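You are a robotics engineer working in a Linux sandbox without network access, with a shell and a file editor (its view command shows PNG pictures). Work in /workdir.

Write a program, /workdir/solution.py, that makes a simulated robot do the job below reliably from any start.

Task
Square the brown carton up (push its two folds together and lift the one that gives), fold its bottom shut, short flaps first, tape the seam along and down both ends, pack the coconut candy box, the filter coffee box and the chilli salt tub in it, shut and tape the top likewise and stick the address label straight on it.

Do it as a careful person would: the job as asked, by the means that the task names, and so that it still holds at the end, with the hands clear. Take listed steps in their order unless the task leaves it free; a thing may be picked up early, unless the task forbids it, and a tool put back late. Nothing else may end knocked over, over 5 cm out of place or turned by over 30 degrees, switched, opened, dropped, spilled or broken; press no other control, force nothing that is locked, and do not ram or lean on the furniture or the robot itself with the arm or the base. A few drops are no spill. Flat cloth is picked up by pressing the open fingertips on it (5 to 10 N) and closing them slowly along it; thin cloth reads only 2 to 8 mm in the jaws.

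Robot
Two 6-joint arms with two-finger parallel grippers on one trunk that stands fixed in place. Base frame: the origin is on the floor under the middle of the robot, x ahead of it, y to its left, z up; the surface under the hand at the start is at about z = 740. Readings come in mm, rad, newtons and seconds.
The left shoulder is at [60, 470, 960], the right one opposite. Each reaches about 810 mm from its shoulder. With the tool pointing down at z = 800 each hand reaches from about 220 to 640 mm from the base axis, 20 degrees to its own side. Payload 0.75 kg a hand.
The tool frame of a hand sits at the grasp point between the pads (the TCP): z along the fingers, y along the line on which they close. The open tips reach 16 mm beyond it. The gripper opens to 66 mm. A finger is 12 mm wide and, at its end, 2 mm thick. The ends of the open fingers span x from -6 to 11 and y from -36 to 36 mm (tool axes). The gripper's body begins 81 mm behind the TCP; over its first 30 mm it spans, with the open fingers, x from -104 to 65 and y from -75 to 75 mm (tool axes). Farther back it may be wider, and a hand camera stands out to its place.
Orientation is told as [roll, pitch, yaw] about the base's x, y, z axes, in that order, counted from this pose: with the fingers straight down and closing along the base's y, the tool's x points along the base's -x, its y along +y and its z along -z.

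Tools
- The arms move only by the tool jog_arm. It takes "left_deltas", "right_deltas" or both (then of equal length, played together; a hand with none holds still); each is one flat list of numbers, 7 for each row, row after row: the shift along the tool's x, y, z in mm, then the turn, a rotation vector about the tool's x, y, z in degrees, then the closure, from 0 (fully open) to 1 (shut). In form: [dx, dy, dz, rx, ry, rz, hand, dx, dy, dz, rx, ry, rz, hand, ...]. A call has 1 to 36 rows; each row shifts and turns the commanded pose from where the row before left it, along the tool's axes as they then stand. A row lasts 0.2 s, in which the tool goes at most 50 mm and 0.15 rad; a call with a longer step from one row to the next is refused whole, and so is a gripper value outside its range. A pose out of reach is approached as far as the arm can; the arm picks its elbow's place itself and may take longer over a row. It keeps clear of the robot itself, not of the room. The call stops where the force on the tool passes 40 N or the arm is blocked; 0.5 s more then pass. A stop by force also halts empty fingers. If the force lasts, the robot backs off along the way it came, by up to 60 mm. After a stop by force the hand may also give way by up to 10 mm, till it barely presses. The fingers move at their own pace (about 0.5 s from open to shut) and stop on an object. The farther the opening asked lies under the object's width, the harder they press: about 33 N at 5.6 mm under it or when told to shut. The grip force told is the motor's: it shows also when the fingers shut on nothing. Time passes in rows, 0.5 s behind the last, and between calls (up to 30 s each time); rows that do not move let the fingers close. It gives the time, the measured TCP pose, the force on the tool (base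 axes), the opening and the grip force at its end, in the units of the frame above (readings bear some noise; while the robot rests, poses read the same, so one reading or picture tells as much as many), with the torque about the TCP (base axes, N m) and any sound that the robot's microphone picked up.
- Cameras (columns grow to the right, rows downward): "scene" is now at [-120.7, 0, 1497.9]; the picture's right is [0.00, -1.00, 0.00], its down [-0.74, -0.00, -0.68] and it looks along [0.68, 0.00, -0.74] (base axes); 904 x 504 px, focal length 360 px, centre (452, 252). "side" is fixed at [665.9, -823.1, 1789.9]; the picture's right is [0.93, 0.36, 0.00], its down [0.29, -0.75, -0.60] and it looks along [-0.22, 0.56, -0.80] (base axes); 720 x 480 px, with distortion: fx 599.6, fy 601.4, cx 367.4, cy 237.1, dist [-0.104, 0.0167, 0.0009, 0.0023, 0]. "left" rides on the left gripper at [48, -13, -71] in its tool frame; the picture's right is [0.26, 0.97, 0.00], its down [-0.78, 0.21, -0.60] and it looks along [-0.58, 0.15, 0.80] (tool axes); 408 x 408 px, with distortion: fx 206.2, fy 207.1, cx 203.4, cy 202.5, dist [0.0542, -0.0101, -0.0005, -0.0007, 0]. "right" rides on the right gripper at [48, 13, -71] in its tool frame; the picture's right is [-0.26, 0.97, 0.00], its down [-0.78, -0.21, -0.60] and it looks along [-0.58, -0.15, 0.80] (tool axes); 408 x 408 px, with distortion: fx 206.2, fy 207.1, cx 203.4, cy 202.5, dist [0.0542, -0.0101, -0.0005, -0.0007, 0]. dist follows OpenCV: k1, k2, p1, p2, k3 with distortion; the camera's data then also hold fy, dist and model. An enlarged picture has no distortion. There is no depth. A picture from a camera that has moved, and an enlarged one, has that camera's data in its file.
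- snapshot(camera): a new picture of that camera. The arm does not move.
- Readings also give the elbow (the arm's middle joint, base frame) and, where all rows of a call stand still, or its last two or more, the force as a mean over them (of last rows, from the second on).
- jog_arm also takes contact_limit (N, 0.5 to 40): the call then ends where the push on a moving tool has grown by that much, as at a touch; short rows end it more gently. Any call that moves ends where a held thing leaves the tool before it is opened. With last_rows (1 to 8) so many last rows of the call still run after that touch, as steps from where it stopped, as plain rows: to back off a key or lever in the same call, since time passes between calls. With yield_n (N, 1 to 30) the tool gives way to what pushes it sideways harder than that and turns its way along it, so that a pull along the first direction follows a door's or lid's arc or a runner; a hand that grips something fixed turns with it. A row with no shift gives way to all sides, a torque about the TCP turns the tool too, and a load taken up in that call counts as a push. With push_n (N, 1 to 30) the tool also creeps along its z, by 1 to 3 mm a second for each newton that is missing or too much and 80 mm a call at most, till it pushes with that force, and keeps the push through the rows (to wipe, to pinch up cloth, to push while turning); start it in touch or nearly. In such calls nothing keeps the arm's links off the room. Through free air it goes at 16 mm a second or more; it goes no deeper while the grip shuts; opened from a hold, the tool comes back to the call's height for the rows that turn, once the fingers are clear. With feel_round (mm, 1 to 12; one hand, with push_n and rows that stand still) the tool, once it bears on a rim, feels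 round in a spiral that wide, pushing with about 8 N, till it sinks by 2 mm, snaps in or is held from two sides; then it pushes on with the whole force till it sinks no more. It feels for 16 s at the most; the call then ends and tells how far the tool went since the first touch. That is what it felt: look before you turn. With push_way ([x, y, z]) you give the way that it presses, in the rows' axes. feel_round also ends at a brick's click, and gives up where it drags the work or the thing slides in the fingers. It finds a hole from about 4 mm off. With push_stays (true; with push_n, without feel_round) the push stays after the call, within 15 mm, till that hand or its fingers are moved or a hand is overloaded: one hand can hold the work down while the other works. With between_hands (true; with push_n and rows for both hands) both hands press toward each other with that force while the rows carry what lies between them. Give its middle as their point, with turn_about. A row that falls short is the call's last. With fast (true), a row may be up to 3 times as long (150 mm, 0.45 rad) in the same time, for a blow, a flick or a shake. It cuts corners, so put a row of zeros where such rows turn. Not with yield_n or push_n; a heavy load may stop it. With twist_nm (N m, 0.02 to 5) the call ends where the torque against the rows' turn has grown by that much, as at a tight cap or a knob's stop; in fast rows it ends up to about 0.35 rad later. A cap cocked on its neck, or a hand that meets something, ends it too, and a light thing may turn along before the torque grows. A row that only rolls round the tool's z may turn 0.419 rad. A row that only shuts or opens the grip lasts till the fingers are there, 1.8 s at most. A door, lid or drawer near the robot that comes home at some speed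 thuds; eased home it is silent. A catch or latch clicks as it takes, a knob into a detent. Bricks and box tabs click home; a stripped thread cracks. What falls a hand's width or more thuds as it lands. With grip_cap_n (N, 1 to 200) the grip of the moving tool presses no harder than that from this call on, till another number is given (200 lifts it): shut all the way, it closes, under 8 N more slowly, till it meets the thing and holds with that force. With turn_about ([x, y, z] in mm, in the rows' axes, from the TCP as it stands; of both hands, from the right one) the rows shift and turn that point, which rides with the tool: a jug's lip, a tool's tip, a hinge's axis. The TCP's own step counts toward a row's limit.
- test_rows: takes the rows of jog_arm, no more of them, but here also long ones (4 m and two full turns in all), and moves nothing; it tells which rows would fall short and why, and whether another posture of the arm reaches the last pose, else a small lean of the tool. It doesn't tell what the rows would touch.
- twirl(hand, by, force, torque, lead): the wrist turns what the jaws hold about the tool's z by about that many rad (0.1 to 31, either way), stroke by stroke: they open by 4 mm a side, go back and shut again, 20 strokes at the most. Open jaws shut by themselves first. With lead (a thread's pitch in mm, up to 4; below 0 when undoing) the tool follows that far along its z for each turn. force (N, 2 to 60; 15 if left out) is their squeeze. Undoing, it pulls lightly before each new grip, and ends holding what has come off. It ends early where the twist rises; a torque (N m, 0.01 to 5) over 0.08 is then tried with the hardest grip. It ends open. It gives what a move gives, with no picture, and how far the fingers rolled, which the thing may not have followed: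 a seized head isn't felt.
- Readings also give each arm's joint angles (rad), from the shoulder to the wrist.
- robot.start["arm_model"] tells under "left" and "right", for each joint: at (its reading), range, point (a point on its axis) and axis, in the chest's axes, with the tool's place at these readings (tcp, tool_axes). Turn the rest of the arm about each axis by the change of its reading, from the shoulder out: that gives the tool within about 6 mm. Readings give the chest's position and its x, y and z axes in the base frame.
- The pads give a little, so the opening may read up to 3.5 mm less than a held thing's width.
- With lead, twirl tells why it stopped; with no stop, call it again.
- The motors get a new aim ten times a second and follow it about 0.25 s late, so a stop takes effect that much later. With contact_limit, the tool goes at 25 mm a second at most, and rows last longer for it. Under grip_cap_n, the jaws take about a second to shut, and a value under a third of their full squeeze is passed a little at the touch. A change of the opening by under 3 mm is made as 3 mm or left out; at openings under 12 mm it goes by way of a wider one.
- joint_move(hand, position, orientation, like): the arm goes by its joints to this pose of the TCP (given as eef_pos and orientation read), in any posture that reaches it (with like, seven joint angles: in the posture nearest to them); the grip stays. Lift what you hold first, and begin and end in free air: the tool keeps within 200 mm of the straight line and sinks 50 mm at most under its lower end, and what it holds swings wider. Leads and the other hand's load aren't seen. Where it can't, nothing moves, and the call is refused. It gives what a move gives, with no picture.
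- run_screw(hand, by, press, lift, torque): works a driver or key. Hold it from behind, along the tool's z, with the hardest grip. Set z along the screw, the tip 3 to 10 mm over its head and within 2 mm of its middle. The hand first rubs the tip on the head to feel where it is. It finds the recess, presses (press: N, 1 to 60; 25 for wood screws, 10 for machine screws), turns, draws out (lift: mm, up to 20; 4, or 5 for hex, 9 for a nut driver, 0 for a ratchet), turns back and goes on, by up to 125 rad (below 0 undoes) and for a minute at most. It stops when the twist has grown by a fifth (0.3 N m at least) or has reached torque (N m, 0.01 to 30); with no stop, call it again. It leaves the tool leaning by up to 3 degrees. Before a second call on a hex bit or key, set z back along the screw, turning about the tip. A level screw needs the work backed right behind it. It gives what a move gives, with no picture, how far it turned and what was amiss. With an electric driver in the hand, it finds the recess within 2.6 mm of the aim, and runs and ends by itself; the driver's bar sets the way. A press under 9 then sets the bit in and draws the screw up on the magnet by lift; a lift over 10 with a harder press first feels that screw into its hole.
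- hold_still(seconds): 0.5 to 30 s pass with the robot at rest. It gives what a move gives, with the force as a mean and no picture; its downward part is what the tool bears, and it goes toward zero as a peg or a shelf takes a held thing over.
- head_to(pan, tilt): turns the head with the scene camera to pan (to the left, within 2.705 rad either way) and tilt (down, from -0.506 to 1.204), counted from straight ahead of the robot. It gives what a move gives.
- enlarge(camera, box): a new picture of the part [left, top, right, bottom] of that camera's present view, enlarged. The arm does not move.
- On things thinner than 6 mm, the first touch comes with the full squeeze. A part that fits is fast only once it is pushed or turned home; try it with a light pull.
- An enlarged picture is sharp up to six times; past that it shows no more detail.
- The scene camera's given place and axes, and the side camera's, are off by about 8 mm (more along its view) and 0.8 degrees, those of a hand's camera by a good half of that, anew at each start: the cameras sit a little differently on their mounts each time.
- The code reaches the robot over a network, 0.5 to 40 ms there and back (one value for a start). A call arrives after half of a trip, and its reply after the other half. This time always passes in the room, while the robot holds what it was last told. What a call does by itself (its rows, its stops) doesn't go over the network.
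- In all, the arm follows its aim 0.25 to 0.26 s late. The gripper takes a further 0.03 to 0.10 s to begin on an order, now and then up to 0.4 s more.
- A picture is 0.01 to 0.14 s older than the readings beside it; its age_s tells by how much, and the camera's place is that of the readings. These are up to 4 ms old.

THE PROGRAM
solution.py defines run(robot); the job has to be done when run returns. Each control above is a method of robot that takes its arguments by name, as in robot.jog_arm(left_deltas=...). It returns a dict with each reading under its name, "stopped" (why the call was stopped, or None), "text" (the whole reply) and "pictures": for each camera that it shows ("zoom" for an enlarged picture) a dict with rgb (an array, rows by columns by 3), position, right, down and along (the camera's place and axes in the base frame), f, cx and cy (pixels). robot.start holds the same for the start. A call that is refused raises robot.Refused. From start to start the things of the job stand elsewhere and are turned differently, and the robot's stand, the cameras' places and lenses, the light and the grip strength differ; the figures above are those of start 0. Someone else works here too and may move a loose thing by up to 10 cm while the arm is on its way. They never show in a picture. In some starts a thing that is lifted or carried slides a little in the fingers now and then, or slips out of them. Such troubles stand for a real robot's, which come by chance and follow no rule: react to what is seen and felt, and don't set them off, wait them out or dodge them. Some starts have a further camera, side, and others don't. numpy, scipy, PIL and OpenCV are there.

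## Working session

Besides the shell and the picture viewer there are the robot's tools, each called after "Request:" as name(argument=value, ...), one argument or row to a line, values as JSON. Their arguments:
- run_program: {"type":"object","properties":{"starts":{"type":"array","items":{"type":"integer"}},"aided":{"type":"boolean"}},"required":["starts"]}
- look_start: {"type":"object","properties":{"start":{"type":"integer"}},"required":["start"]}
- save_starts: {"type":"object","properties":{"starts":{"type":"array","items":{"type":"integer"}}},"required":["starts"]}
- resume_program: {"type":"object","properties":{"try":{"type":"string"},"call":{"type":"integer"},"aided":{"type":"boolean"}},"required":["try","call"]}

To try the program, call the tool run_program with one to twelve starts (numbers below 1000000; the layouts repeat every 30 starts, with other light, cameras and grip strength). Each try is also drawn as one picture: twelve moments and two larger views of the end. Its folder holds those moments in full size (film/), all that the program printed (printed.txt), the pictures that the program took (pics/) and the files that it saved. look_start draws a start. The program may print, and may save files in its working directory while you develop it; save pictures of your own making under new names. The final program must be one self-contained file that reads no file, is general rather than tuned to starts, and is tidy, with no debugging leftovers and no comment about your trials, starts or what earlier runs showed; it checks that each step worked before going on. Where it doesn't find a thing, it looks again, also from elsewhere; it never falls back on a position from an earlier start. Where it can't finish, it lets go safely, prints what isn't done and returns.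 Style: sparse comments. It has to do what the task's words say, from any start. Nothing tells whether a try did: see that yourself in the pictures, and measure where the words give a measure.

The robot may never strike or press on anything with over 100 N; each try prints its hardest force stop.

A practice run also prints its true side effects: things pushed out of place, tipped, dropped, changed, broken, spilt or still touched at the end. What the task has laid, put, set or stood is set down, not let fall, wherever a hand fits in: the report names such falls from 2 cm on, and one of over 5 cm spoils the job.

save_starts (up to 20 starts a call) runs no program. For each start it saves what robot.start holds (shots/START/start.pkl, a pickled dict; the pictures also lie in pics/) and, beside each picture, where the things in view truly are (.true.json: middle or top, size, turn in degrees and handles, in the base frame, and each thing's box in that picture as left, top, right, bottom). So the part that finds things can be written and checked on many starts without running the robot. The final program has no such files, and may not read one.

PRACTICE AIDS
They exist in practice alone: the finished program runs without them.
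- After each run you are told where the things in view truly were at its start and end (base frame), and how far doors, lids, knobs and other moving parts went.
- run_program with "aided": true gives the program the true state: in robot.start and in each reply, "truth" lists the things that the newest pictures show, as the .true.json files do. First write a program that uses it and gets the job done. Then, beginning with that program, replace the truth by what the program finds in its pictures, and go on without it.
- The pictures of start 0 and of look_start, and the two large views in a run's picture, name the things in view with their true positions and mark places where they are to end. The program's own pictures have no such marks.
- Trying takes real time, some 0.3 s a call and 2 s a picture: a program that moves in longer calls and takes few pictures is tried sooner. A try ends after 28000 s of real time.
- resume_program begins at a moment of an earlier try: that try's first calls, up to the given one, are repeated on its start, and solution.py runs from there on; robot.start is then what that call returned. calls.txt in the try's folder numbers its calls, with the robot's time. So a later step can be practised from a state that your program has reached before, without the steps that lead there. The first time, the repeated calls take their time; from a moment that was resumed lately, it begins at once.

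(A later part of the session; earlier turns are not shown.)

```bash
cd /workdir && cat src/g_tape.py; cat dev/tail.py
```

```text
# ---------------------------------------------------------------- the tape gun

IN_LINE = frame(-X, Z)


def gun_in_hand(tilt, slip, across):
    """The gun's pose in the tool's axes."""
    R = Rx(1) @ Ry(tilt) @ IN_LINE
    return Pose(vec(across, 0, 6) + R @ (X * slip - GRIP), R)


def find_held_gun(sight, hand):
    def placed(*parts):
        return lambda *x: [hand.place(gun_in_hand(*x).place(points)) for points in parts]

    layer = placed(GUN_HANDLE, GUN_ROLL), ['card', 'red'], ['table', 'white']
    x, quality = sight.fit([layer], [(tilt, 0, -4) for tilt in range(-45, 31, 15)], (4, 6, 3), doubt=vec(90, 20, 4))
    print('held gun', x.round(1), round(quality, 2), gun_in_hand(*x).at(*ROLLER).round(1), end=' ')  # DEV
    if quality < .7 or abs(x[1]) > 45 or sight.share(placed(GUN_ROLL)(*x), 'card') < .15:
        raise Failed('the tape gun is not seen in the hand')
    return x


def see_held_gun(job):
    """Look at the hanging gun edge-on, and make its roller the working point."""
    rig, right = job.rig, job.right
    hand = Pose(*right.now[:2])
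    x = find_held_gun(rig.look(hand.at(0, 0, 100), 320), hand)
    job.gun = gun_in_hand(*x)
    right.load = job.gun.at(30, 0, 0), Z * 4.5
    print(gun_rel(job))  # DEV
    return x[0]


def look_down(job, x, y):
    """A picture from the right hand, held that far from the work place."""
    job.right.enter([Way(job.work + vec(x, y, 300), aimed(35, 100), OPEN)])
    sight = job.right.look()
    job.right.park()
    return sight


def see_gun(job, expected):
    """A fallen gun may lie behind or beside the carton, where the hand sees more of it than the head."""
    if job.gun_left:
        return search(job.rig, lambda sight: find_gun(sight, expected), expected.P)
    find = partial(find_fallen_gun, carton=job.box.place(carton_shape(90, LONG_DOWN, STRAIGHT)))
    for turn in range(3):
        place = (None, (110, -110), (-10, -190))[(job.tries // 2 + turn) % 3]
        with suppress(Failed):
            return find(look_down(job, *place)) if place else search(job.rig, find, expected.P, 460)
    raise Failed('the tape gun is not seen')


def showing_gun(job, lean=0):
    P = vec(job.work[0] + 60, -500, TABLE + 290)
    return Way(P, Rz(heading(P - job.rig.wide.origin) + 90) @ Ry(-lean) @ DOWN, 0)


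def on_edge(gun):
    return abs(gun.R[2, 2]) < .5


def hand_room(job, way):
    """How far the hand keeps from the carton and the robot's trunk."""
    return clearance(hand_points(way), [(job.box, vec(88, 118, 85)), TRUNK])


def draw_gun(job, gun):
    """Press on top of the roll and draw it to the open table; if it stands on edge, across, until it falls over."""
    right, hub = job.right, gun.at(*HUB)
    top, along, sink = hub + Z * 26, unit((showing_gun(job).P - Y * 40 - hub) * vec(1, 1, 0)), 0
    if on_edge(gun):
        top, along, sink = hub + Z * 54, gun.R[:, 2] * (1 if gun.R[:, 2] @ along > .3 else -1), 17

    def path(R):
        return [Way(top + along * by + Z * up, R, 0, -Z * force) for by, up, force in (
            (0, 90, 0), (0, 20, 0), (0, 0, 0), (0, 0, 6), (45, 0, 6), (90, -sink, 3 if sink else 6), (90, 90, 0))]

    def worth(ways):
        return right.best_posture(ways)[0] > 0, min(20, *[hand_room(job, way) for way in ways])

    out, inward = heading(top - SHOULDER['right']), heading(job.box.P - top)
    ways = max((path(aimed(*lean)) for lean in ((out, 80), (out, 100), (inward, 65), (inward, 50))), key=worth)
    right.enter(ways)
    right.go(*ways[1:], step=12)
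    right.park()


def lay_gun_flat(job, gun):
    """Take a leaning gun by the neck of its handle and lay it on the open table."""
    right, flat = job.right, Pose(vec(job.work[0] + 20, -490, GUN_HEIGHT), Rz(-20))

    def at_neck(pose, gap):
        return Way(pose.at(-52, -17, -10), aimed(heading(pose.R[:, 0]), 108), gap)

    ways = [at_neck(gun, 58).backed(110), at_neck(gun, 58), at_neck(gun, 0), at_neck(flat, 0).moved(Z * 50),
            at_neck(flat, 0), at_neck(flat, 58), at_neck(flat, 58).backed(100)]
    right.enter(ways)
    for way in ways[1:]:
        right.go(way, step=12, hold=3)
        print('lay', lags(job))  # DEV
    right.park()


def lifting(job, gun, lean):
    """Down to the handle and up with it. An upturned gun is taken with the hand turned round, a far one is drawn nearer."""
    yaw, upturned, P = heading(gun.R[:, 0]), gun.R[2, 2] < 0, gun.at(*GRIP)
    out = (P - SHOULDER['right']) * vec(1, 1, 0)

    def way(up, lean, ahead=0, gap=58, twist=1.):
        nearer = unit(out) * max(0, norm(out) - 470) * up / 250 * (not gap)
        turn = np.clip(wrap(yaw + 180 * upturned - heading(out)), -168, 168) * twist
        R = Rz(heading(out) + turn) @ Ry(lean if upturned else -lean) @ DOWN
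        return Way(P + Rz(yaw) @ vec(ahead, 0, up) - nearer, R, gap)

    untwist = [way(260, 0, -20, 0, .5)] * bool(upturned or abs(gun.yaw) > 80)
    return [way(110, lean), way(40, lean), way(0, lean), way(80, lean, 10, 0), way(160, lean / 2, 0, 0),
            way(250, 0, -20, 0), *untwist, showing_gun(job)]


def find_gun_to_take(job):
    """Where the gun lies and how the hand leans to take it, after laying a fallen one flat, clear and within reach."""
    def worth(lean):
        ways = [way.moved(way.R @ TIP) for way in lifting(job, gun, lean)]
        return min(job.right.best_posture(ways)[0] / .03, min(hand_room(job, way) for way in ways[:4]) / 15, 1)

    gun = see_gun(job, job.gun_home)
    for _ in range(4):
        lean, leans = max((15, 0, -18), key=worth), .5 < gun.R[2, 2] < .95
        print('gun room', lean, round(worth(lean), 2), gun.R[2].round(1))  # DEV
        if job.gun_left or worth(lean) > .6 and not on_edge(gun) and not leans:
            return gun, lean
        (lay_gun_flat if leans else draw_gun)(job, gun)
        gun = see_gun(job, gun)
    raise Failed('the tape gun does not lie free')


def reaches_left_end(job):
    """Whether the gun is tilted far enough in the fingers for that."""
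    ways = [rolling(job, ON_END + 12, DOWN_END, 3), rolling(job, ON_END - 10, LID + 6, 8)]
    return job.right.best_posture([way.moved(-way.R @ job.gun.at(*ROLLER)) for way in ways])[0] > .27


def take_gun(job):
    """Lift the gun by its handle; its weight swings it down until it hangs in line with the fingers."""
    right = job.right
    right.withdraw()
    gun, slant = find_gun_to_take(job)
    right.work_with(ZERO)
    right.enter(lifting(job, gun, slant))
    if job.gun_left:
        gun = see_gun(job, gun)
        if norm(gun.P - job.gun_left.P) > 15:
            job.gun_home = gun
        job.gun_left = gun
    ways = lifting(job, gun, slant)
    right.go(*ways[:2])
    right.go(ways[2], step=15)
    right.grip(0, grip_cap_n=200)
    if not 15 < right.gap < 28:
        right.grip(58)
        raise Failed('the handle of the tape gun is not in the fingers')
    job.gun, job.gun_left = gun_in_hand(0, 0, -4), None
    right.mind('tape gun')
    right.load = Z * 60, Z * 3.5
    right.go(*ways[3:], step=20)
    lean = 17 - see_held_gun(job)
    for _ in range(3):
        right.go(showing_gun(job, lean), turn=.08, hold=2)
        right.go(showing_gun(job, 10), turn=.08, hold=1)
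        if see_held_gun(job) > 9 and reaches_left_end(job):
            break
        lean += 10
    right.work_with(job.gun.at(*ROLLER))


def put_gun_back(job):
    """Stand the gun on its nose and let it down about that."""
    right, home = job.right, job.gun_home
    lean = max(heading(job.gun.R[::-2, 0]), 10) + 20
    right.work_with(ZERO)

    def way(pitch, slant, up=0):
        P = home.at(141, -17, -29) + home.R @ Ry(pitch) @ vec(-235, 0, 29)
        return Way(P + Z * up, home.R @ Ry(-slant) @ DOWN, 0)

    right.go(way(70, lean, 70), way(70, lean, 20), turn=.1)
    right.load = Z * 60, Z * 3
    right.go(way(68, lean), way(50, 28), way(30, 20), way(15, 15), way(0, 15, -1), step=14)
    right.load = ZERO, ZERO
    print('laid', lags(job), truth_gun(job).P)  # DEV
    right.grip(50)
    job.gun = None
    right.shift(Z * 130, step=25)
    right.work_with(TIP)
    gun = search(job.rig, lambda sight: find_gun(sight, home), home.P)
    print('back', gun.P - home.P, gun.yaw - home.yaw)  # DEV
    if norm(gun.P - home.P) > 35 or abs(wrap(gun.yaw - home.yaw)) > 20:
        raise Failed('the tape gun is not back in its place')
    job.gun_left = gun


def return_gun(job):
    """Fetch the gun if it has fallen, or was not seen back in its place."""
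    if not job.gun_left:
        see_box(job, LONG_DOWN)
        take_gun(job)
        put_gun_back(job)


# ---------------------------------------------------------------- taping

END = HALF_LENGTH + BOARD
ON_TOP, ON_END, DOWN_END = LID + 12.5, END + 12.5, LID - 66


def rolling(job, y, z, slant, x=0):
    """The roller at that place over the seam, with the gun slanting to the right."""
    box = job.box
    return Way(box.at(x + (-2, 0, -8, 6, -14, 12)[job.tries % 6], y, z), box.R @ Rx(slant) @ DOWN @ IN_LINE @ job.gun.R.T, 0)


def hover(job, *stations):
    job.right.go(*[rolling(job, *station) for station in stations], turn=.1)


def stroke(job, push, *stations):
    """Set the roller on with just that force and roll it through the stations. Gives how far off it met the card."""
    rig, left, right = job.rig, job.left, job.right
    push, ways = job.box.R @ push, [rolling(job, *station) for station in stations]
    hold = left.goal
    braced = hold.pushing(hold.F - push * vec(.7, .7, 0))
    widest = right.gap + 2.5
    trace(job, 'hover')  # DEV
    right.go(ways[0].moved(-14 * unit(push)), step=12)
    rig.both((braced, right.goal.pushing(push)), step=5)
    rig.settle(right, widest=widest)
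    trace(job, 'on')  # DEV
    miss = right.goal.P - ways[0].P
    for way in ways[1:]:
        rig.both((braced, way.moved(miss).pushing(push)), step=10, turn=.08)
        trace(job, 'at')  # DEV
    rig.both((hold, ways[-1].moved(-10 * unit(push))), step=12)
    return miss


def bare_spots(sight, box, spots):
    """Those of the spots (y, z) on the seam's line that look no different from the card beside them."""
    def tint(y, z, xs):
        return sight.tint(box.place(cuboid(xs, (y,), (z,))))

    print([round(norm(tint(*spot, range(-9, 10, 2)) - tint(*spot, [*range(-62, -40, 2), *range(42, 64, 2)])), 2) for spot in spots])  # DEV
    return [spot for spot in spots
            if norm(tint(*spot, range(-9, 10, 2)) - tint(*spot, [*range(-62, -40, 2), *range(42, 64, 2)])) < .07]


def seam_is_bare(job):
    return len(bare_spots(job.rig.look(job.box.at(0, 0, LID), 260), job.box, [(y, LID) for y in range(-45, 20, 10)])) > 3


def tack(job):
    """A first piece of tape keeps the long flaps down."""
    hover(job, (-240, ON_TOP + 10, 30), (-130, ON_TOP + 40, 40), (0, ON_TOP + 18, 40, 3))
    stroke(job, -Z * 8, (0, ON_TOP, 40, 3), (-70, ON_TOP, 40, 3))
    hover(job, (-220, ON_TOP + 50, 40))
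    if seam_is_bare(job):
        raise Failed('the tape has not taken')


def holding(box, x, height=0):
    return Way(box.at(x, 50, LID + height), box.R @ aimed(-42, 35), 0)


def hold_down(job, x):
    """The left fingertips press on the top, x from the seam."""
    left, box = job.left, job.box
    left.go(Way(left.goal.P), Way(left.goal.P + Z * 10), holding(box, x, 20), step=20)
    left.go(holding(box, x, 4), holding(box, x, 4).pushing(-Z * 20), step=10)
    job.rig.settle(left)


def run_tape(job):
    """Up the left end, along the seam and down the right end, where the blade cuts."""
    left, box = job.left, job.box
    left.withdraw()
    left.enter([holding(box, -54, 30).backed(60), holding(box, -54), holding(box, 0)])
    unmoved(job, SHUT)
    hold_down(job, -54)
    hover(job, (-110, ON_TOP + 45, 38), (ON_END + 22, ON_TOP + 25, 25), (ON_END + 18, LID - 20, 12), (ON_END + 12, DOWN_END, 3))
    stroke(job, -Y * 6, (ON_END - 10, DOWN_END, 3), (ON_END - 10, LID + 6, 8))
    hover(job, (ON_END + 5, ON_TOP + 20, 15), (60, ON_TOP + 18, 25, 2))
    miss = stroke(job, -Z * 8, (60, ON_TOP, 25, 2), (95, ON_TOP, 25, 2), (-END - 25, ON_TOP, 30, 7))
    edge = LID + np.clip(miss[2], -10, 15) - 8 * (job.tries % 2)
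    hover(job, (-ON_END - 40, ON_TOP + 5, 45), (-ON_END - 25, edge - 28, 64))
    hold_down(job, 0)
    stroke(job, Y * 7, *[(-ON_END - 4, edge - depth, slant) for depth, slant in ((28, 64), (6, 64), (56, 64), (56, 42))])
    hover(job, (-ON_END - 120, DOWN_END + 30, 30))
    trace(job, 'off')  # DEV
    left.withdraw()


def clear_gun(job):
    """From wherever the roller is, take the gun up and to the right of the carton."""
    right, box = job.right, job.box
    _, y, z = (right.now.P - box.P) @ box.R
    if right.point[2] > 100 and y > -ON_END - 60:
        aside = 20 * np.sign(y) * (z < LID + 8)
        right.go(right.now.moved(box.R @ vec(0, aside, 10)), rolling(job, y + aside, ON_TOP + 40, 25 if y > 0 else 40),
                 rolling(job, -220, ON_TOP + 50, 40), step=20)


def check_tape(job):
    rig, box = job.rig, job.box
    views = at_ends(Pose(box.at(0, 0, LID + 10), box.R), END + 80, 32, 0, OPEN)
    rig.enter([raised(views, 40), views])
    rig.both(views)
    box = see_box(job, SHUT)
    bare = bare_spots(rig.look(box.at(0, 0, LID), 260), box, [(y, LID) for y in range(-104, 105, 13)])
    depths = (12, 23, 34, 45) if job.tries < 4 else (12, 23, 34)
    for arm in rig.arms:
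        bare += bare_spots(arm.look(), box, [(END * arm.outward[1], LID - depth) for depth in depths])
    return bare


def tape(job):
    return_gun(job)
    if not job.taped:
        hold_flaps(job)
        see_box(job, SHUT)
        take_gun(job)
        if seam_is_bare(job):
            tack(job)
        run_tape(job)
        job.taped = True
        put_gun_back(job)
    bare, job.taped = check_tape(job), False
    if bare:
        raise Failed('the tape does not cover the seam and both ends')


# ---------------------------------------------------------------- turning the carton upright

BALANCE, ROLLING = 10, INVERTED + 45


def turning(job, start, u, z, dip, reach=112):
    """Both hands at that part of the half turn from the start to the work place."""
    P = start.P + (job.work - start.P) * u
    return at_ends(Pose(vec(*P[:2], z), Rz(start.yaw * (1 - u))), reach, dip, 180 - 180 * u)


def half_turn(job, start):
    """From over the inverted carton's end walls to over the work place."""
    low = INVERTED - BALANCE
    stages = [(0, ROLLING, -20, 190), (0, low + 10, -20, 150), (0, low, -20, 130), (0, low, -20), (0, low + 30, -8)]
    stages += [(u, ROLLING, 14 * u - 7) for u in np.linspace(0, 1, 13)[1:-1]] + [(1, INVERTED, 7)]
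    return [turning(job, start, *stage) for stage in stages]


def clear_of_feeder(job):
    """Where the carton is, after sliding it if the left hand's camera would pass too near the label feeder."""
    def rooms(start):
        return [clearance(np.vstack([hand_points(way) for way in ways]), obstacles(job, carton=False))
                for ways in zip(*half_turn(job, start))]

    def worth(start):
        left, right = rooms(start)
        return min(left, 22) + min(right, 4) - norm(start.P - job.work) / 8 - abs(start.yaw) / 4

    box = centred(job, SHUT)
    print('turn rooms', np.round(rooms(box)))  # DEV
    if rooms(box)[0] > 10:
        return box
    best = max((Pose(job.work + vec(x, y, 0), Rz(yaw)) for x in (0, -15) for y in (0, -15, -30) for yaw in (0, 4, 8)), key=worth)
    print('better', best.P, best.yaw, np.round(rooms(best)))  # DEV
    return slide(job, SHUT, best.P, best.yaw) if rooms(best)[0] > rooms(box)[0] + 4 else box


def turn_over(job):
    """Squeeze the end walls at the carton's balance and roll it upright."""
    rig, start = job.rig, clear_of_feeder(job)
    path = half_turn(job, start)

    def landing(up, dip=30, reach=112):
        return turning(job, start, 1, UPRIGHT + BALANCE + up, dip, reach)

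    rig.enter(path + [landing(0), landing(70, 30, 190)])
    unmoved(job, SHUT)
    rig.both(*path[1:3])
    rig.both(path[3], squeezing(path[3], 16), step=10, hold=1)
    print('squeeze', lags(job), truth_box(job))  # DEV
    rig.both(squeezing(path[4], 16), step=10)
    print('lifted', lags(job), truth_box(job))  # DEV
    rig.both(*[squeezing(pair, 16) for pair in path[5:]], step=20, turn=.1)
    print('rolled', lags(job), truth_box(job))  # DEV
    rig.both(*[squeezing(landing(up, dip), 16) for up, dip in ((32, 13), (12, 23), (-4, 30))], step=12, hold=1)
    print('down', lags(job), truth_box(job))  # DEV
    rig.both(landing(-2), landing(2, 30, 125), step=8)
    rig.both(landing(70, 30, 190))
    job.box, job.folded = Pose(vec(*job.work[:2], UPRIGHT), np.eye(3)), False
    see_box(job, STRAIGHT)


# ================================================================ DEV
import pickle, glob, time, traceback
from PIL import Image
np.set_printoptions(linewidth=200, formatter={'float': lambda v: f'{v:.4g}' if abs(v) > .005 else '0'})
TRUTH = {}
LAST = 99
TRIES = 5
_call = Rig.call
def _counted(self, tool, **k):
    self.n = getattr(self, 'n', 0) + 1
    r = _call(self, tool, **k)
    self.t = r.get('time', getattr(self, 't', 0))
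    for t in r.get('truth') or []: TRUTH[t['name'].replace('brown carton ', '')] = t
    if r.get('stopped'): print('STOP', self.n, r['stopped'][:130])
    if 'as far as the arm can' in r.get('text', ''): print('SHORT', self.n, r['text'].split('as far as the arm can')[1][:100])
    for l in r.get('text', '').split('\n'):
        if 'heard' in l.lower(): self.heard = getattr(self, 'heard', []) + [l[7:70]]
    for h in SHOULDER:
        if h + '_wrist_force' in r: getattr(self, h).F = vec(*r[h + '_wrist_force'])
    return r
Rig.call = _counted
def truth(job):
    if 'truth' in job.rig.robot.start: job.rig.call('snapshot', camera='scene')
    return TRUTH
def truth_lying(job):
    T = truth(job)
    if 'brown carton' not in T: return ''
    c = T['brown carton']; return f"| true {c['centre']} {c['yaw'] + 90} tilt {c['tilt']} wall {T['left wall']['now']}"
def truth_box(job):
    T = truth(job)
    if not {'brown carton', 'left wall', 'right wall'} <= set(T): return ''
    c = T['brown carton']; P = (vec(*T['left wall']['centre']) + vec(*T['right wall']['centre'])) / 2
    f = lambda e: [round(T.get(f'{n} {e} flap', {'now': -99})['now']) for n in ('back', 'left', 'front', 'right')]
    return f"| true {P.round()} {wrap(c['yaw'] + 90, 180)} tilt {c['tilt']} wall {T['left wall']['now']} bot {f('bottom')} top {f('top')}"
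def lags(job):
    h = getattr(job.rig, 'heard', []); job.rig.heard = []
    return ' '.join(f"{a.side[0]} {(a.now.P - a.goal.P).round()} F{a.F.round()} w{a.gap:.0f}" for a in job.rig.arms) + (f' {h}' if h else '')
def compare(job):
    T = truth(job); out = []
    for n, p in [(g.name, p) for g, p in job.goods.items()] + [('red tape gun', job.gun_home), ('address label', job.label)]:
        if n in T: out.append(f"{n.split()[1]} {(p.P - T[n]['centre'])[:2].round(1)} {wrap(heading(p.R[:, 0]) - T[n]['yaw'], 90):.1f}")
    print('errors', *out, 'work', job.work)
def shot(job, name, P=None, size=420, side=True):
    P = vec(380, -220, 840) if P is None else P
    Image.fromarray(job.rig.look(P, size).rgb).save(name + 'c.png')
    c = SIDE.get('c')
    if c and side:
        s = Sight(dict(c, rgb=None), np.zeros(6)); u = s.project(P); h = vec(1.5, 1) * size * s.scale(P) / 2
        box = np.r_[np.maximum(u - h, 0), np.minimum(u + h, (720, 480))]
        Image.fromarray(job.rig.call('enlarge', camera='side', box=[int(v) for v in box])['pictures']['zoom']['rgb']).save(name + 'i.png')
SIDE = {}
def plain(v):
    if isinstance(v, Pose): return ('@pose', v.P, v.R)
    if isinstance(v, Way): return ('@way', *v)
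    if isinstance(v, Good): return ('@good', *v)
    if isinstance(v, Sight): return ('@sight', dict(v.picture, rgb=v.rgb[..., :0]))
    if isinstance(v, list): return [plain(x) for x in v]
    if isinstance(v, dict): return {plain(k): plain(x) for k, x in v.items()}
    return v
def unplain(v):
    if isinstance(v, tuple) and v and isinstance(v[0], str):
        if v[0] == '@pose': return Pose(*v[1:])
        if v[0] == '@way': return Way(*v[1:])
        if v[0] == '@good': return Good(*v[1:])
        if v[0] == '@sight': return Sight(v[1], np.zeros(6))
    if isinstance(v, list): return [unplain(x) for x in v]
    if isinstance(v, dict): return {unplain(k): unplain(x) for k, x in v.items()}
    return v
def objs(job): return job, job.rig, job.left, job.right
def mark(job, name):
    job.rig.wait(.5)
    st = [plain({k: v for k, v in o.__dict__.items() if k not in ('rig', 'robot', 'left', 'right', 'arms')}) for o in objs(job)]
    with open('state2.pkl', 'ab') as f: pickle.dump((job.rig.t, np.r_[job.left.motors, job.right.motors], st, TRUTH, SIDE), f)
    print('MARK', name, job.rig.n, 't', round(job.rig.t))
def restore(job):
    import os
    t = job.rig.robot.start['time']; key = np.r_[job.left.motors, job.right.motors]; found = []
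    for fn in sorted(glob.glob('../*_' + os.getcwd().split('_')[-1] + '/state2.pkl'), reverse=True)[:12]:
        with open(fn, 'rb') as f:
            while True:
                try: t1, k1, st, T, S = pickle.load(f)
                except EOFError: break
                found.append((abs(t1 - t) / (300 + t * 2) + np.abs(k1 - key).max(), fn, t1, st, T, S))
    d, fn, t1, st, T, S = min(found, key=lambda o: o[0])
    print('RESTORED', fn, round(d, 3), t1, t)
    if d > .12: raise SystemExit('NOT RESTORED')
    for o, d in zip(objs(job), st): o.__dict__.update({k: v for k, v in unplain(d).items() if k not in ('motors', 'told', 'gap', 'n')})
    job.packed = job.packed or []; TRUTH.update(T); SIDE.update(S); job.rig.wide.correct(job.rig.camera_error)
    job.rig.n = [s['n'] for s in st if 'n' in s][0]
def begin(job):
    robot = job.rig.robot; job.done = 0
    if robot.start['time'] > 0: restore(job)
    elif 'side' in robot.start['pictures']: SIDE['c'] = dict(robot.start['pictures']['side'], rgb=None)
def trouble(job, e):
    print('  FAILED call', job.rig.n, 't', round(job.rig.t), lags(job), truth_box(job), [f'{l.name}:{l.lineno}' for l in traceback.extract_tb(e.__traceback__)[2:5]]); shot(job, f'fail{job.rig.n}')
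import builtins
def print(*a, **k):
    with open('log.txt', 'a') as f: builtins.print(*a, **k, file=f)
    if a and str(a[0]).startswith(('Trouble', 'Not done', 'The carton is', 'While')): builtins.print(*a, **k)
IN_LINE_ = frame(-X, Z)
def truth_gun(job):
    T = truth(job)
    if 'red tape gun' not in T: return None
    g = T['red tape gun']; C = vec(*g['centre']); H = vec(*g['handles'][0]); R1 = job.right.now.R @ IN_LINE_ if C[2] > 800 else Rz(g['yaw'])
    def res(w):
        R = rot(w) @ R1; hx = math.hypot(R[0, 0], R[1, 0])
        return np.r_[(R @ vec(-93.2, -17, 0) - (H - C)) / .5, (math.acos(np.clip(R[2, 2], -1, 1)) / DEG - g['tilt']) / .4, hx * wrap(heading(R[:, 0]) - g['yaw']) / .4, w / .3]
    return Pose(C, rot(least_squares(res, np.ones(3) * .01).x) @ R1)
def gun_rel(job):
    G = truth_gun(job)
    if G is None: return ''
    w = job.right.now; p = w.P - w.R @ job.right.point
    return f'| true roller in tool {(w.R.T @ (G.at(140, -50, 0) - p)).round(1)} turn {(rotvec(w.R.T @ G.R @ IN_LINE_.T) / DEG).round(1)}'
def roller(job):
    G = truth_gun(job); T = TRUTH
    if G is None: return lags(job)
    c = T['brown carton']; R = Rz(wrap(c['yaw'] + 90, 180)); P = (vec(*T['left wall']['centre']) + vec(*T['right wall']['centre'])) / 2
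    h = getattr(job.rig, 'heard', []); job.rig.heard = []; M = R.T @ G.R
    return f"{(R.T @ (G.at(140, -50, 0) - P)).round()} psi {math.atan2(M[1, 0], -M[2, 0]) / DEG:.0f} tilt {M[0, 0] / DEG:.0f} F{job.right.F.round()} box {(P - job.box.P).round()} {h or ''}"
def truth_good(job, good, pose):
    T = truth(job)
    if good.name not in T: return ''
    g = T[good.name]
    return f"| good {(pose.R.T @ (vec(*g['centre']) - pose.P)).round()} yaw {wrap(g['yaw'] - pose.yaw, 180):.0f} tilt {g.get('tilt')}"
def truth_label(job, pose):
    g = truth(job).get('address label')
    return g and f"| label {(pose.R.T @ (vec(*g['centre']) - pose.P)).round()} yaw {wrap(g['yaw'] + 90 - pose.yaw, 180):.0f} tilt {g.get('tilt')}"
_arm_init = Arm.__init__
def _init(self, rig, side, reply):
    _arm_init(self, rig, side, reply if side in reply['pictures'] else dict(reply, pictures={side: {'rgb': np.random.randint(0, 255, (9, 9, 3))}}))
Arm.__init__ = _init
def trace(job, what):
    r = job.right; b = job.box
    print(what, 'aim', ((r.goal.P - b.P) @ b.R).round(), 'lag', ((r.now.P - r.goal.P) @ b.R).round(), f'w{r.gap:.0f}', 'true', roller(job))
```

```bash
cd /workdir && ls runs/112_start213/pics | grep png | awk -F_ '$1>=196 && $1<=210' | tr '\n' ' '; cat src/a_geom.py
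```

```text
198_zoom.png 209_zoom.png 210_zoom.png """Erects a carton, tapes its bottom, packs three goods, tapes its top and labels it.

Lengths are in mm, forces in N, angles in degrees except for joints.
"""
import math
import re
from collections import namedtuple
from contextlib import contextmanager, suppress
from functools import partial

import cv2
import numpy as np
from scipy.optimize import least_squares
from scipy.spatial.transform import Rotation


class Failed(Exception):
    """A step did not work."""


TROUBLES = Failed, ValueError, ArithmeticError, cv2.error


# ---------------------------------------------------------------- geometry

X, Y, Z = np.eye(3)
ZERO = np.zeros(3)
DEG = math.pi / 180
DOWN = np.diag([-1., 1., -1.])


def vec(*a):
    return np.array(a, float)


def norm(v):
    return float(np.linalg.norm(v))


def unit(v):
    return v / norm(v)


def sin(a):
    return math.sin(a * DEG)


def cos(a):
    return math.cos(a * DEG)


def heading(v):
    return math.atan2(v[1], v[0]) / DEG


def wrap(a, period=360):
    return (a + period / 2) % period - period / 2


def rot(v):
    return cv2.Rodrigues(np.asarray(v, float).reshape(3, 1))[0]


def rotvec(R):
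    return Rotation.from_matrix(R).as_rotvec()


def Rx(a):
    return rot(X * a * DEG)


def Ry(a):
    return rot(Y * a * DEG)


def Rz(a):
    return rot(Z * a * DEG)


def frame(z, x):
    z = unit(z)
    x = unit(x - z * (x @ z))
    return np.column_stack([x, np.cross(z, x), z])


def aimed(azimuth, dip):
    """Tool axes with the fingers pointing that way and closing on a level line."""
    return Rz(azimuth) @ Ry(dip - 90) @ DOWN


def cuboid(xs, ys, zs):
    return np.array([(x, y, z) for x in xs for y in ys for z in zs], float)


def cylinder(x, y, radius, zs):
    return np.array([(x + radius * cos(a), y + radius * sin(a), z) for a in range(0, 360, 15) for z in zs])


# ---------------------------------------------------------------- arm model

SHOULDER = {'left': vec(60, 470, 960), 'right': vec(60, -470, 960)}
JOINT_SIGN = {'left': vec(-1, 1, 1, -1, 1, -1), 'right': np.ones(6)}
LOW = vec(-3.054, -1.815, .4, -3.054, -1.832, -3.054)
HIGH = vec(3.054, 1.221, 3.106, 3.054, 2.199, 3.054)
STIFFNESS = vec(80, 250, 220, 50, 60, 22)
UPPER, FOREARM, HAND = vec(59.55, 0, 300), 300, 200
PARKED = vec(0, -.35, 1.6)
TIP = vec(3, 0, 16)
OPEN = 66


def chain(side, q):
    """TCP, tool axes, elbow and wrist."""
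    R = rot(Z * q[0]) @ rot(Y * q[1])
    elbow = SHOULDER[side] + R @ UPPER
    R = R @ rot(Y * q[2])
    wrist = elbow + R[:, 2] * FOREARM
    R = R @ rot(Z * q[3]) @ rot(Y * q[4]) @ rot(Z * q[5])
    return wrist + R[:, 2] * HAND, R, elbow, wrist


def postures(side, p, R):
    """Joints for both ways of bending the wrist; none if out of reach."""
    w = p - R[:, 2] * HAND - SHOULDER[side]
    upper, crook = norm(UPPER), math.atan2(UPPER[0], UPPER[2])
    c = (w @ w - upper ** 2 - FOREARM ** 2) / (2 * FOREARM * upper)
    if abs(c) > 1:
        return []
    bend = math.acos(c)
    q0, q2 = math.atan2(w[1], w[0]), bend + crook
    q1 = math.atan2(math.hypot(w[0], w[1]), w[2]) - math.atan2(FOREARM * math.sin(bend), upper + FOREARM * c) - crook
    M = (rot(Z * q0) @ rot(Y * (q1 + q2))).T @ R
    q4 = math.acos(np.clip(M[2, 2], -1, 1))
    return [vec(q0, q1, q2, math.atan2(s * M[1, 2], s * M[0, 2]), s * q4, math.atan2(s * M[2, 1], -s * M[2, 0]))
            for s in (1, -1)]


def nearest_posture(side, p, R, q):
    options = [q + wrap(o - q, 2 * math.pi) for o in postures(side, p, R)]
    return min(options, key=lambda o: np.abs(o - q).sum(), default=None)


def torques(side, q, point, force):
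    """Joint torques (N m) of a force that acts at a point of the tool."""
    p, R, elbow, wrist = chain(side, q)
    A = rot(Z * q[0])
    B = A @ rot(Y * (q[1] + q[2]))
    axes = np.array([Z, A[:, 1], A[:, 1], B[:, 2], (B @ rot(Z * q[3]))[:, 1], R[:, 2]])
    pivots = np.array([SHOULDER[side]] * 2 + [elbow] + [wrist] * 3)
    return np.cross(axes, p + R @ point - pivots) @ force / 1000


def lag(side, q, sense):
    """How far gravity and friction keep the soft joints from their aim."""
    wrist, hand = (torques(side, q, -Z * back, -Z) for back in (HAND, HAND / 2))
    upper = .6 * (chain(side, q)[2] - SHOULDER[side]) @ rot(Z * q[0])[:, 0] / 1000 + .5 * wrist[1] + hand[1]
    sag = vec(0, 21.4 * upper, 28.6 * (.3 * wrist[2] + hand[2]), 83.7 * hand[3], 39.3 * hand[4], 0)
    return (sag - sense * vec(4.7, .8 + 14.3 * abs(upper), 8.3, 3.7, 2.3, 6.1)) / 1000
```

```bash
cd /workdir && cat mk3.sh mkfinal.sh; cat > dev/last4.py <<'E'
LAST = 4
E
./mk3.sh dev/last4.py; grep -n "def \|^class " src/c_vision.py
```

```text
#!/bin/bash
# dev build: ./mk3.sh [extra files]   (lines ending '# FINAL' are left out)
cat src/[a-z]_*.py dev/tail.py "$@" | sed 's/^.*# FINAL$//' > solution.py
python3 -c "import solution"
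#!/bin/bash
# final build: drops '# DEV' lines
cat src/[a-z]_*.py | grep -v '# DEV$' | sed 's/  # FINAL$//' > solution.py
python3 -c "import solution"
36:class Pose(namedtuple('Pose', 'P R')):
37:    def at(self, x, y, z):
40:    def place(self, points):
44:    def yaw(self):
52:def on_its_side(good):
56:def good_shape(good):
63:def carton_shape(corner, upper, lower):
81:def lying_shape(x, y, yaw, corner, tilt=0):
89:def hand_points(way):
94:def clearance(points, blocks):
100:def finger_shape(side, gap, length=1., margin=0.):
108:def find_table_colour(rgb):
116:def covered(masks):
121:class Sight:
124:    def __init__(self, picture, error, table_colour=None):
130:    def correct(self, error):
134:    def project(self, P):
138:    def shows(self, P):
142:    def scale(self, P):
145:    def ground(self, u, z):
149:    def colour(self, *names):
162:    def weight(self, own, others):
166:    def tint(self, points):
172:    def blobs(self, mask, z, least):
183:    def draw(self, parts, size=None, corner=0, zoom=1):
191:    def share(self, parts, *names):
196:    def explained(self, parts, name):
203:    def fit(self, layers, starts, steps, rounds=5, doubt=None, covering=False):
218:        def masks(x):
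222:        def gain(x, start):
226:        def climb(x, start, steps, rounds):
247:    def fingertips(self, way, reach):
272:def middle(points):
276:def find_lying(sight, guess, free):
278:    def filled(x):
284:    def shape(*x):
295:def find_flat(sight):
303:def fit_good(sight, good, starts, floor, others):
304:    def pose(x, y, yaw):
312:def find_good(sight, good, ignored):
334:def find_gun(sight, known=None):
335:    def pose(x, y, yaw):
338:    def layer(part, own, others):
353:def find_fallen_gun(sight, carton):
360:    def fitted(rest, height, outline):
361:        def pose(x, y, yaw):
364:        def layer(from_hub, from_plate, own, others):
365:            def shape(*x):
394:def find_label(sight, z, wanted):
403:def find_table_edge(sight):
```

Request:
run_program(
  starts=[213],
  aided=true,
)

```text
start 213: the program ran to its end; ended at 296 s after 269 calls; force stops 0; side effects: none; picture: runs/113_start213/film.png
truly, at the start (base frame, mm): brown carton middle [445.0, -114.0, 742.0], turned -63.0 degrees; coconut candy box middle [481.0, 100.0, 757.0], turned 166.0 degrees; brown carton inside top [405.0, -134.0, 823.0], turned -63.0 degrees; filter coffee box middle [428.0, 319.0, 760.0], turned -73.0 degrees; chilli salt tub middle [354.0, 140.0, 763.0], turned -51.0 degrees; address label middle [552.0, 235.0, 815.0], turned -103.0 degrees; brown carton left bottom flap middle [354.0, -126.0, 748.0], turned to 0.0 degrees (shut 90.0, open 0.0); brown carton front bottom flap middle [364.0, -155.0, 742.0], turned to 0.0 degrees (shut 90.0, open 0.0); brown carton left wall middle [432.0, -87.0, 748.0], turned to 2.0 degrees (shut 90.0, open 0.0); brown carton back bottom flap middle [436.0, -298.0, 751.0], turned to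 0.0 degrees (shut 90.0, open 0.0); brown carton back wall middle [517.0, -257.0, 751.0], turned to 178.0 degrees (shut 90.0, open 0.0); brown carton left top flap middle [510.0, -48.0, 748.0], turned to 0.0 degrees (shut 90.0, open 0.0); brown carton front top flap middle [527.0, -73.0, 742.0], turned to 0.0 degrees (shut 90.0, open 0.0); brown carton back top flap middle [599.0, -215.0, 751.0], turned to 0.0 degrees (shut 90.0, open 0.0); label feeder middle [577.0, 229.0, 777.0], turned -103.0 degrees; red tape gun middle [529.0, -446.0, 769.0], turned 3.0 degrees
truly, at the end (base frame, mm): brown carton middle [265.0, -223.0, 871.0], turned -94.0 degrees; coconut candy box middle [481.0, 100.0, 757.0], turned 166.0 degrees; brown carton inside top [347.0, -228.0, 916.0], turned -94.0 degrees; filter coffee box middle [428.0, 319.0, 760.0], turned -73.0 degrees; chilli salt tub middle [354.0, 140.0, 763.0], turned -51.0 degrees; address label middle [552.0, 235.0, 815.0], turned -103.0 degrees; brown carton front bottom flap middle [265.0, -223.0, 963.0], turned to -0.3 degrees (shut 90.0, open 0.0); brown carton right bottom flap middle [344.0, -303.0, 920.0], turned to 87.3 degrees (shut 90.0, open 0.0); brown carton back bottom flap middle [420.0, -239.0, 962.0], turned to 12.3 degrees (shut 90.0, open 0.0); brown carton left bottom flap middle [350.0, -158.0, 933.0], turned to 69.1 degrees (shut 90.0, open 0.0); brown carton right wall middle [340.0, -343.0, 871.0], turned to 87.9 degrees (shut 90.0, open 0.0); brown carton back wall middle [428.0, -239.0, 871.0], turned to 92.1 degrees (shut 90.0, open 0.0); brown carton left wall middle [354.0, -120.0, 871.0], turned to 87.9 degrees (shut 90.0, open 0.0); brown carton front top flap middle [266.0, -223.0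, 780.0], turned to 1.4 degrees (shut 90.0, open 0.0)
truly, parts that move: brown carton left bottom flap turns from 90 (shut) to 0 (open) degrees: 0 at the start, 0 to 104.9 on the way, 69.1 at the end; brown carton front bottom flap turns from 90 (shut) to 0 (open) degrees: 0 at the start, -0.3 to 0 on the way, -0.3 at the end; brown carton left wall turns from 90 (shut) to 0 (open) degrees: 2 at the start, 2 to 135 on the way, 87.9 at the end; brown carton back bottom flap turns from 90 (shut) to 0 (open) degrees: 0 at the start, 0 to 29.2 on the way, 12.3 at the end; brown carton back wall turns from 90 (shut) to 0 (open) degrees: 178 at the start, 45 to 178 on the way, 92.1 at the end; brown carton left top flap turns from 90 (shut) to 0 (open) degrees: 0 at the start, 0 to 0 on the way, 0 at the end; brown carton front top flap turns from 90 (shut) to 0 (open) degrees: 0 at the start, 0 to 9.2 on the way, 1.4 at the end; brown carton back top flap turns from 90 (shut) to 0 (open) degrees: 0 at the start, -6.1 to 1.2 on the way, -0.3 at the end
Trouble folding the bottom shut: the far long flap did not go down.
Trouble folding the bottom shut: the standing carton is not seen.
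Trouble folding the bottom shut: the standing carton is not seen.
Trouble folding the bottom shut: the standing carton is not seen.
Not done: folding the bottom shut, taping the bottom, turning the carton upright, packing the goods, folding the top shut, taping the top, sticking the label on.
```

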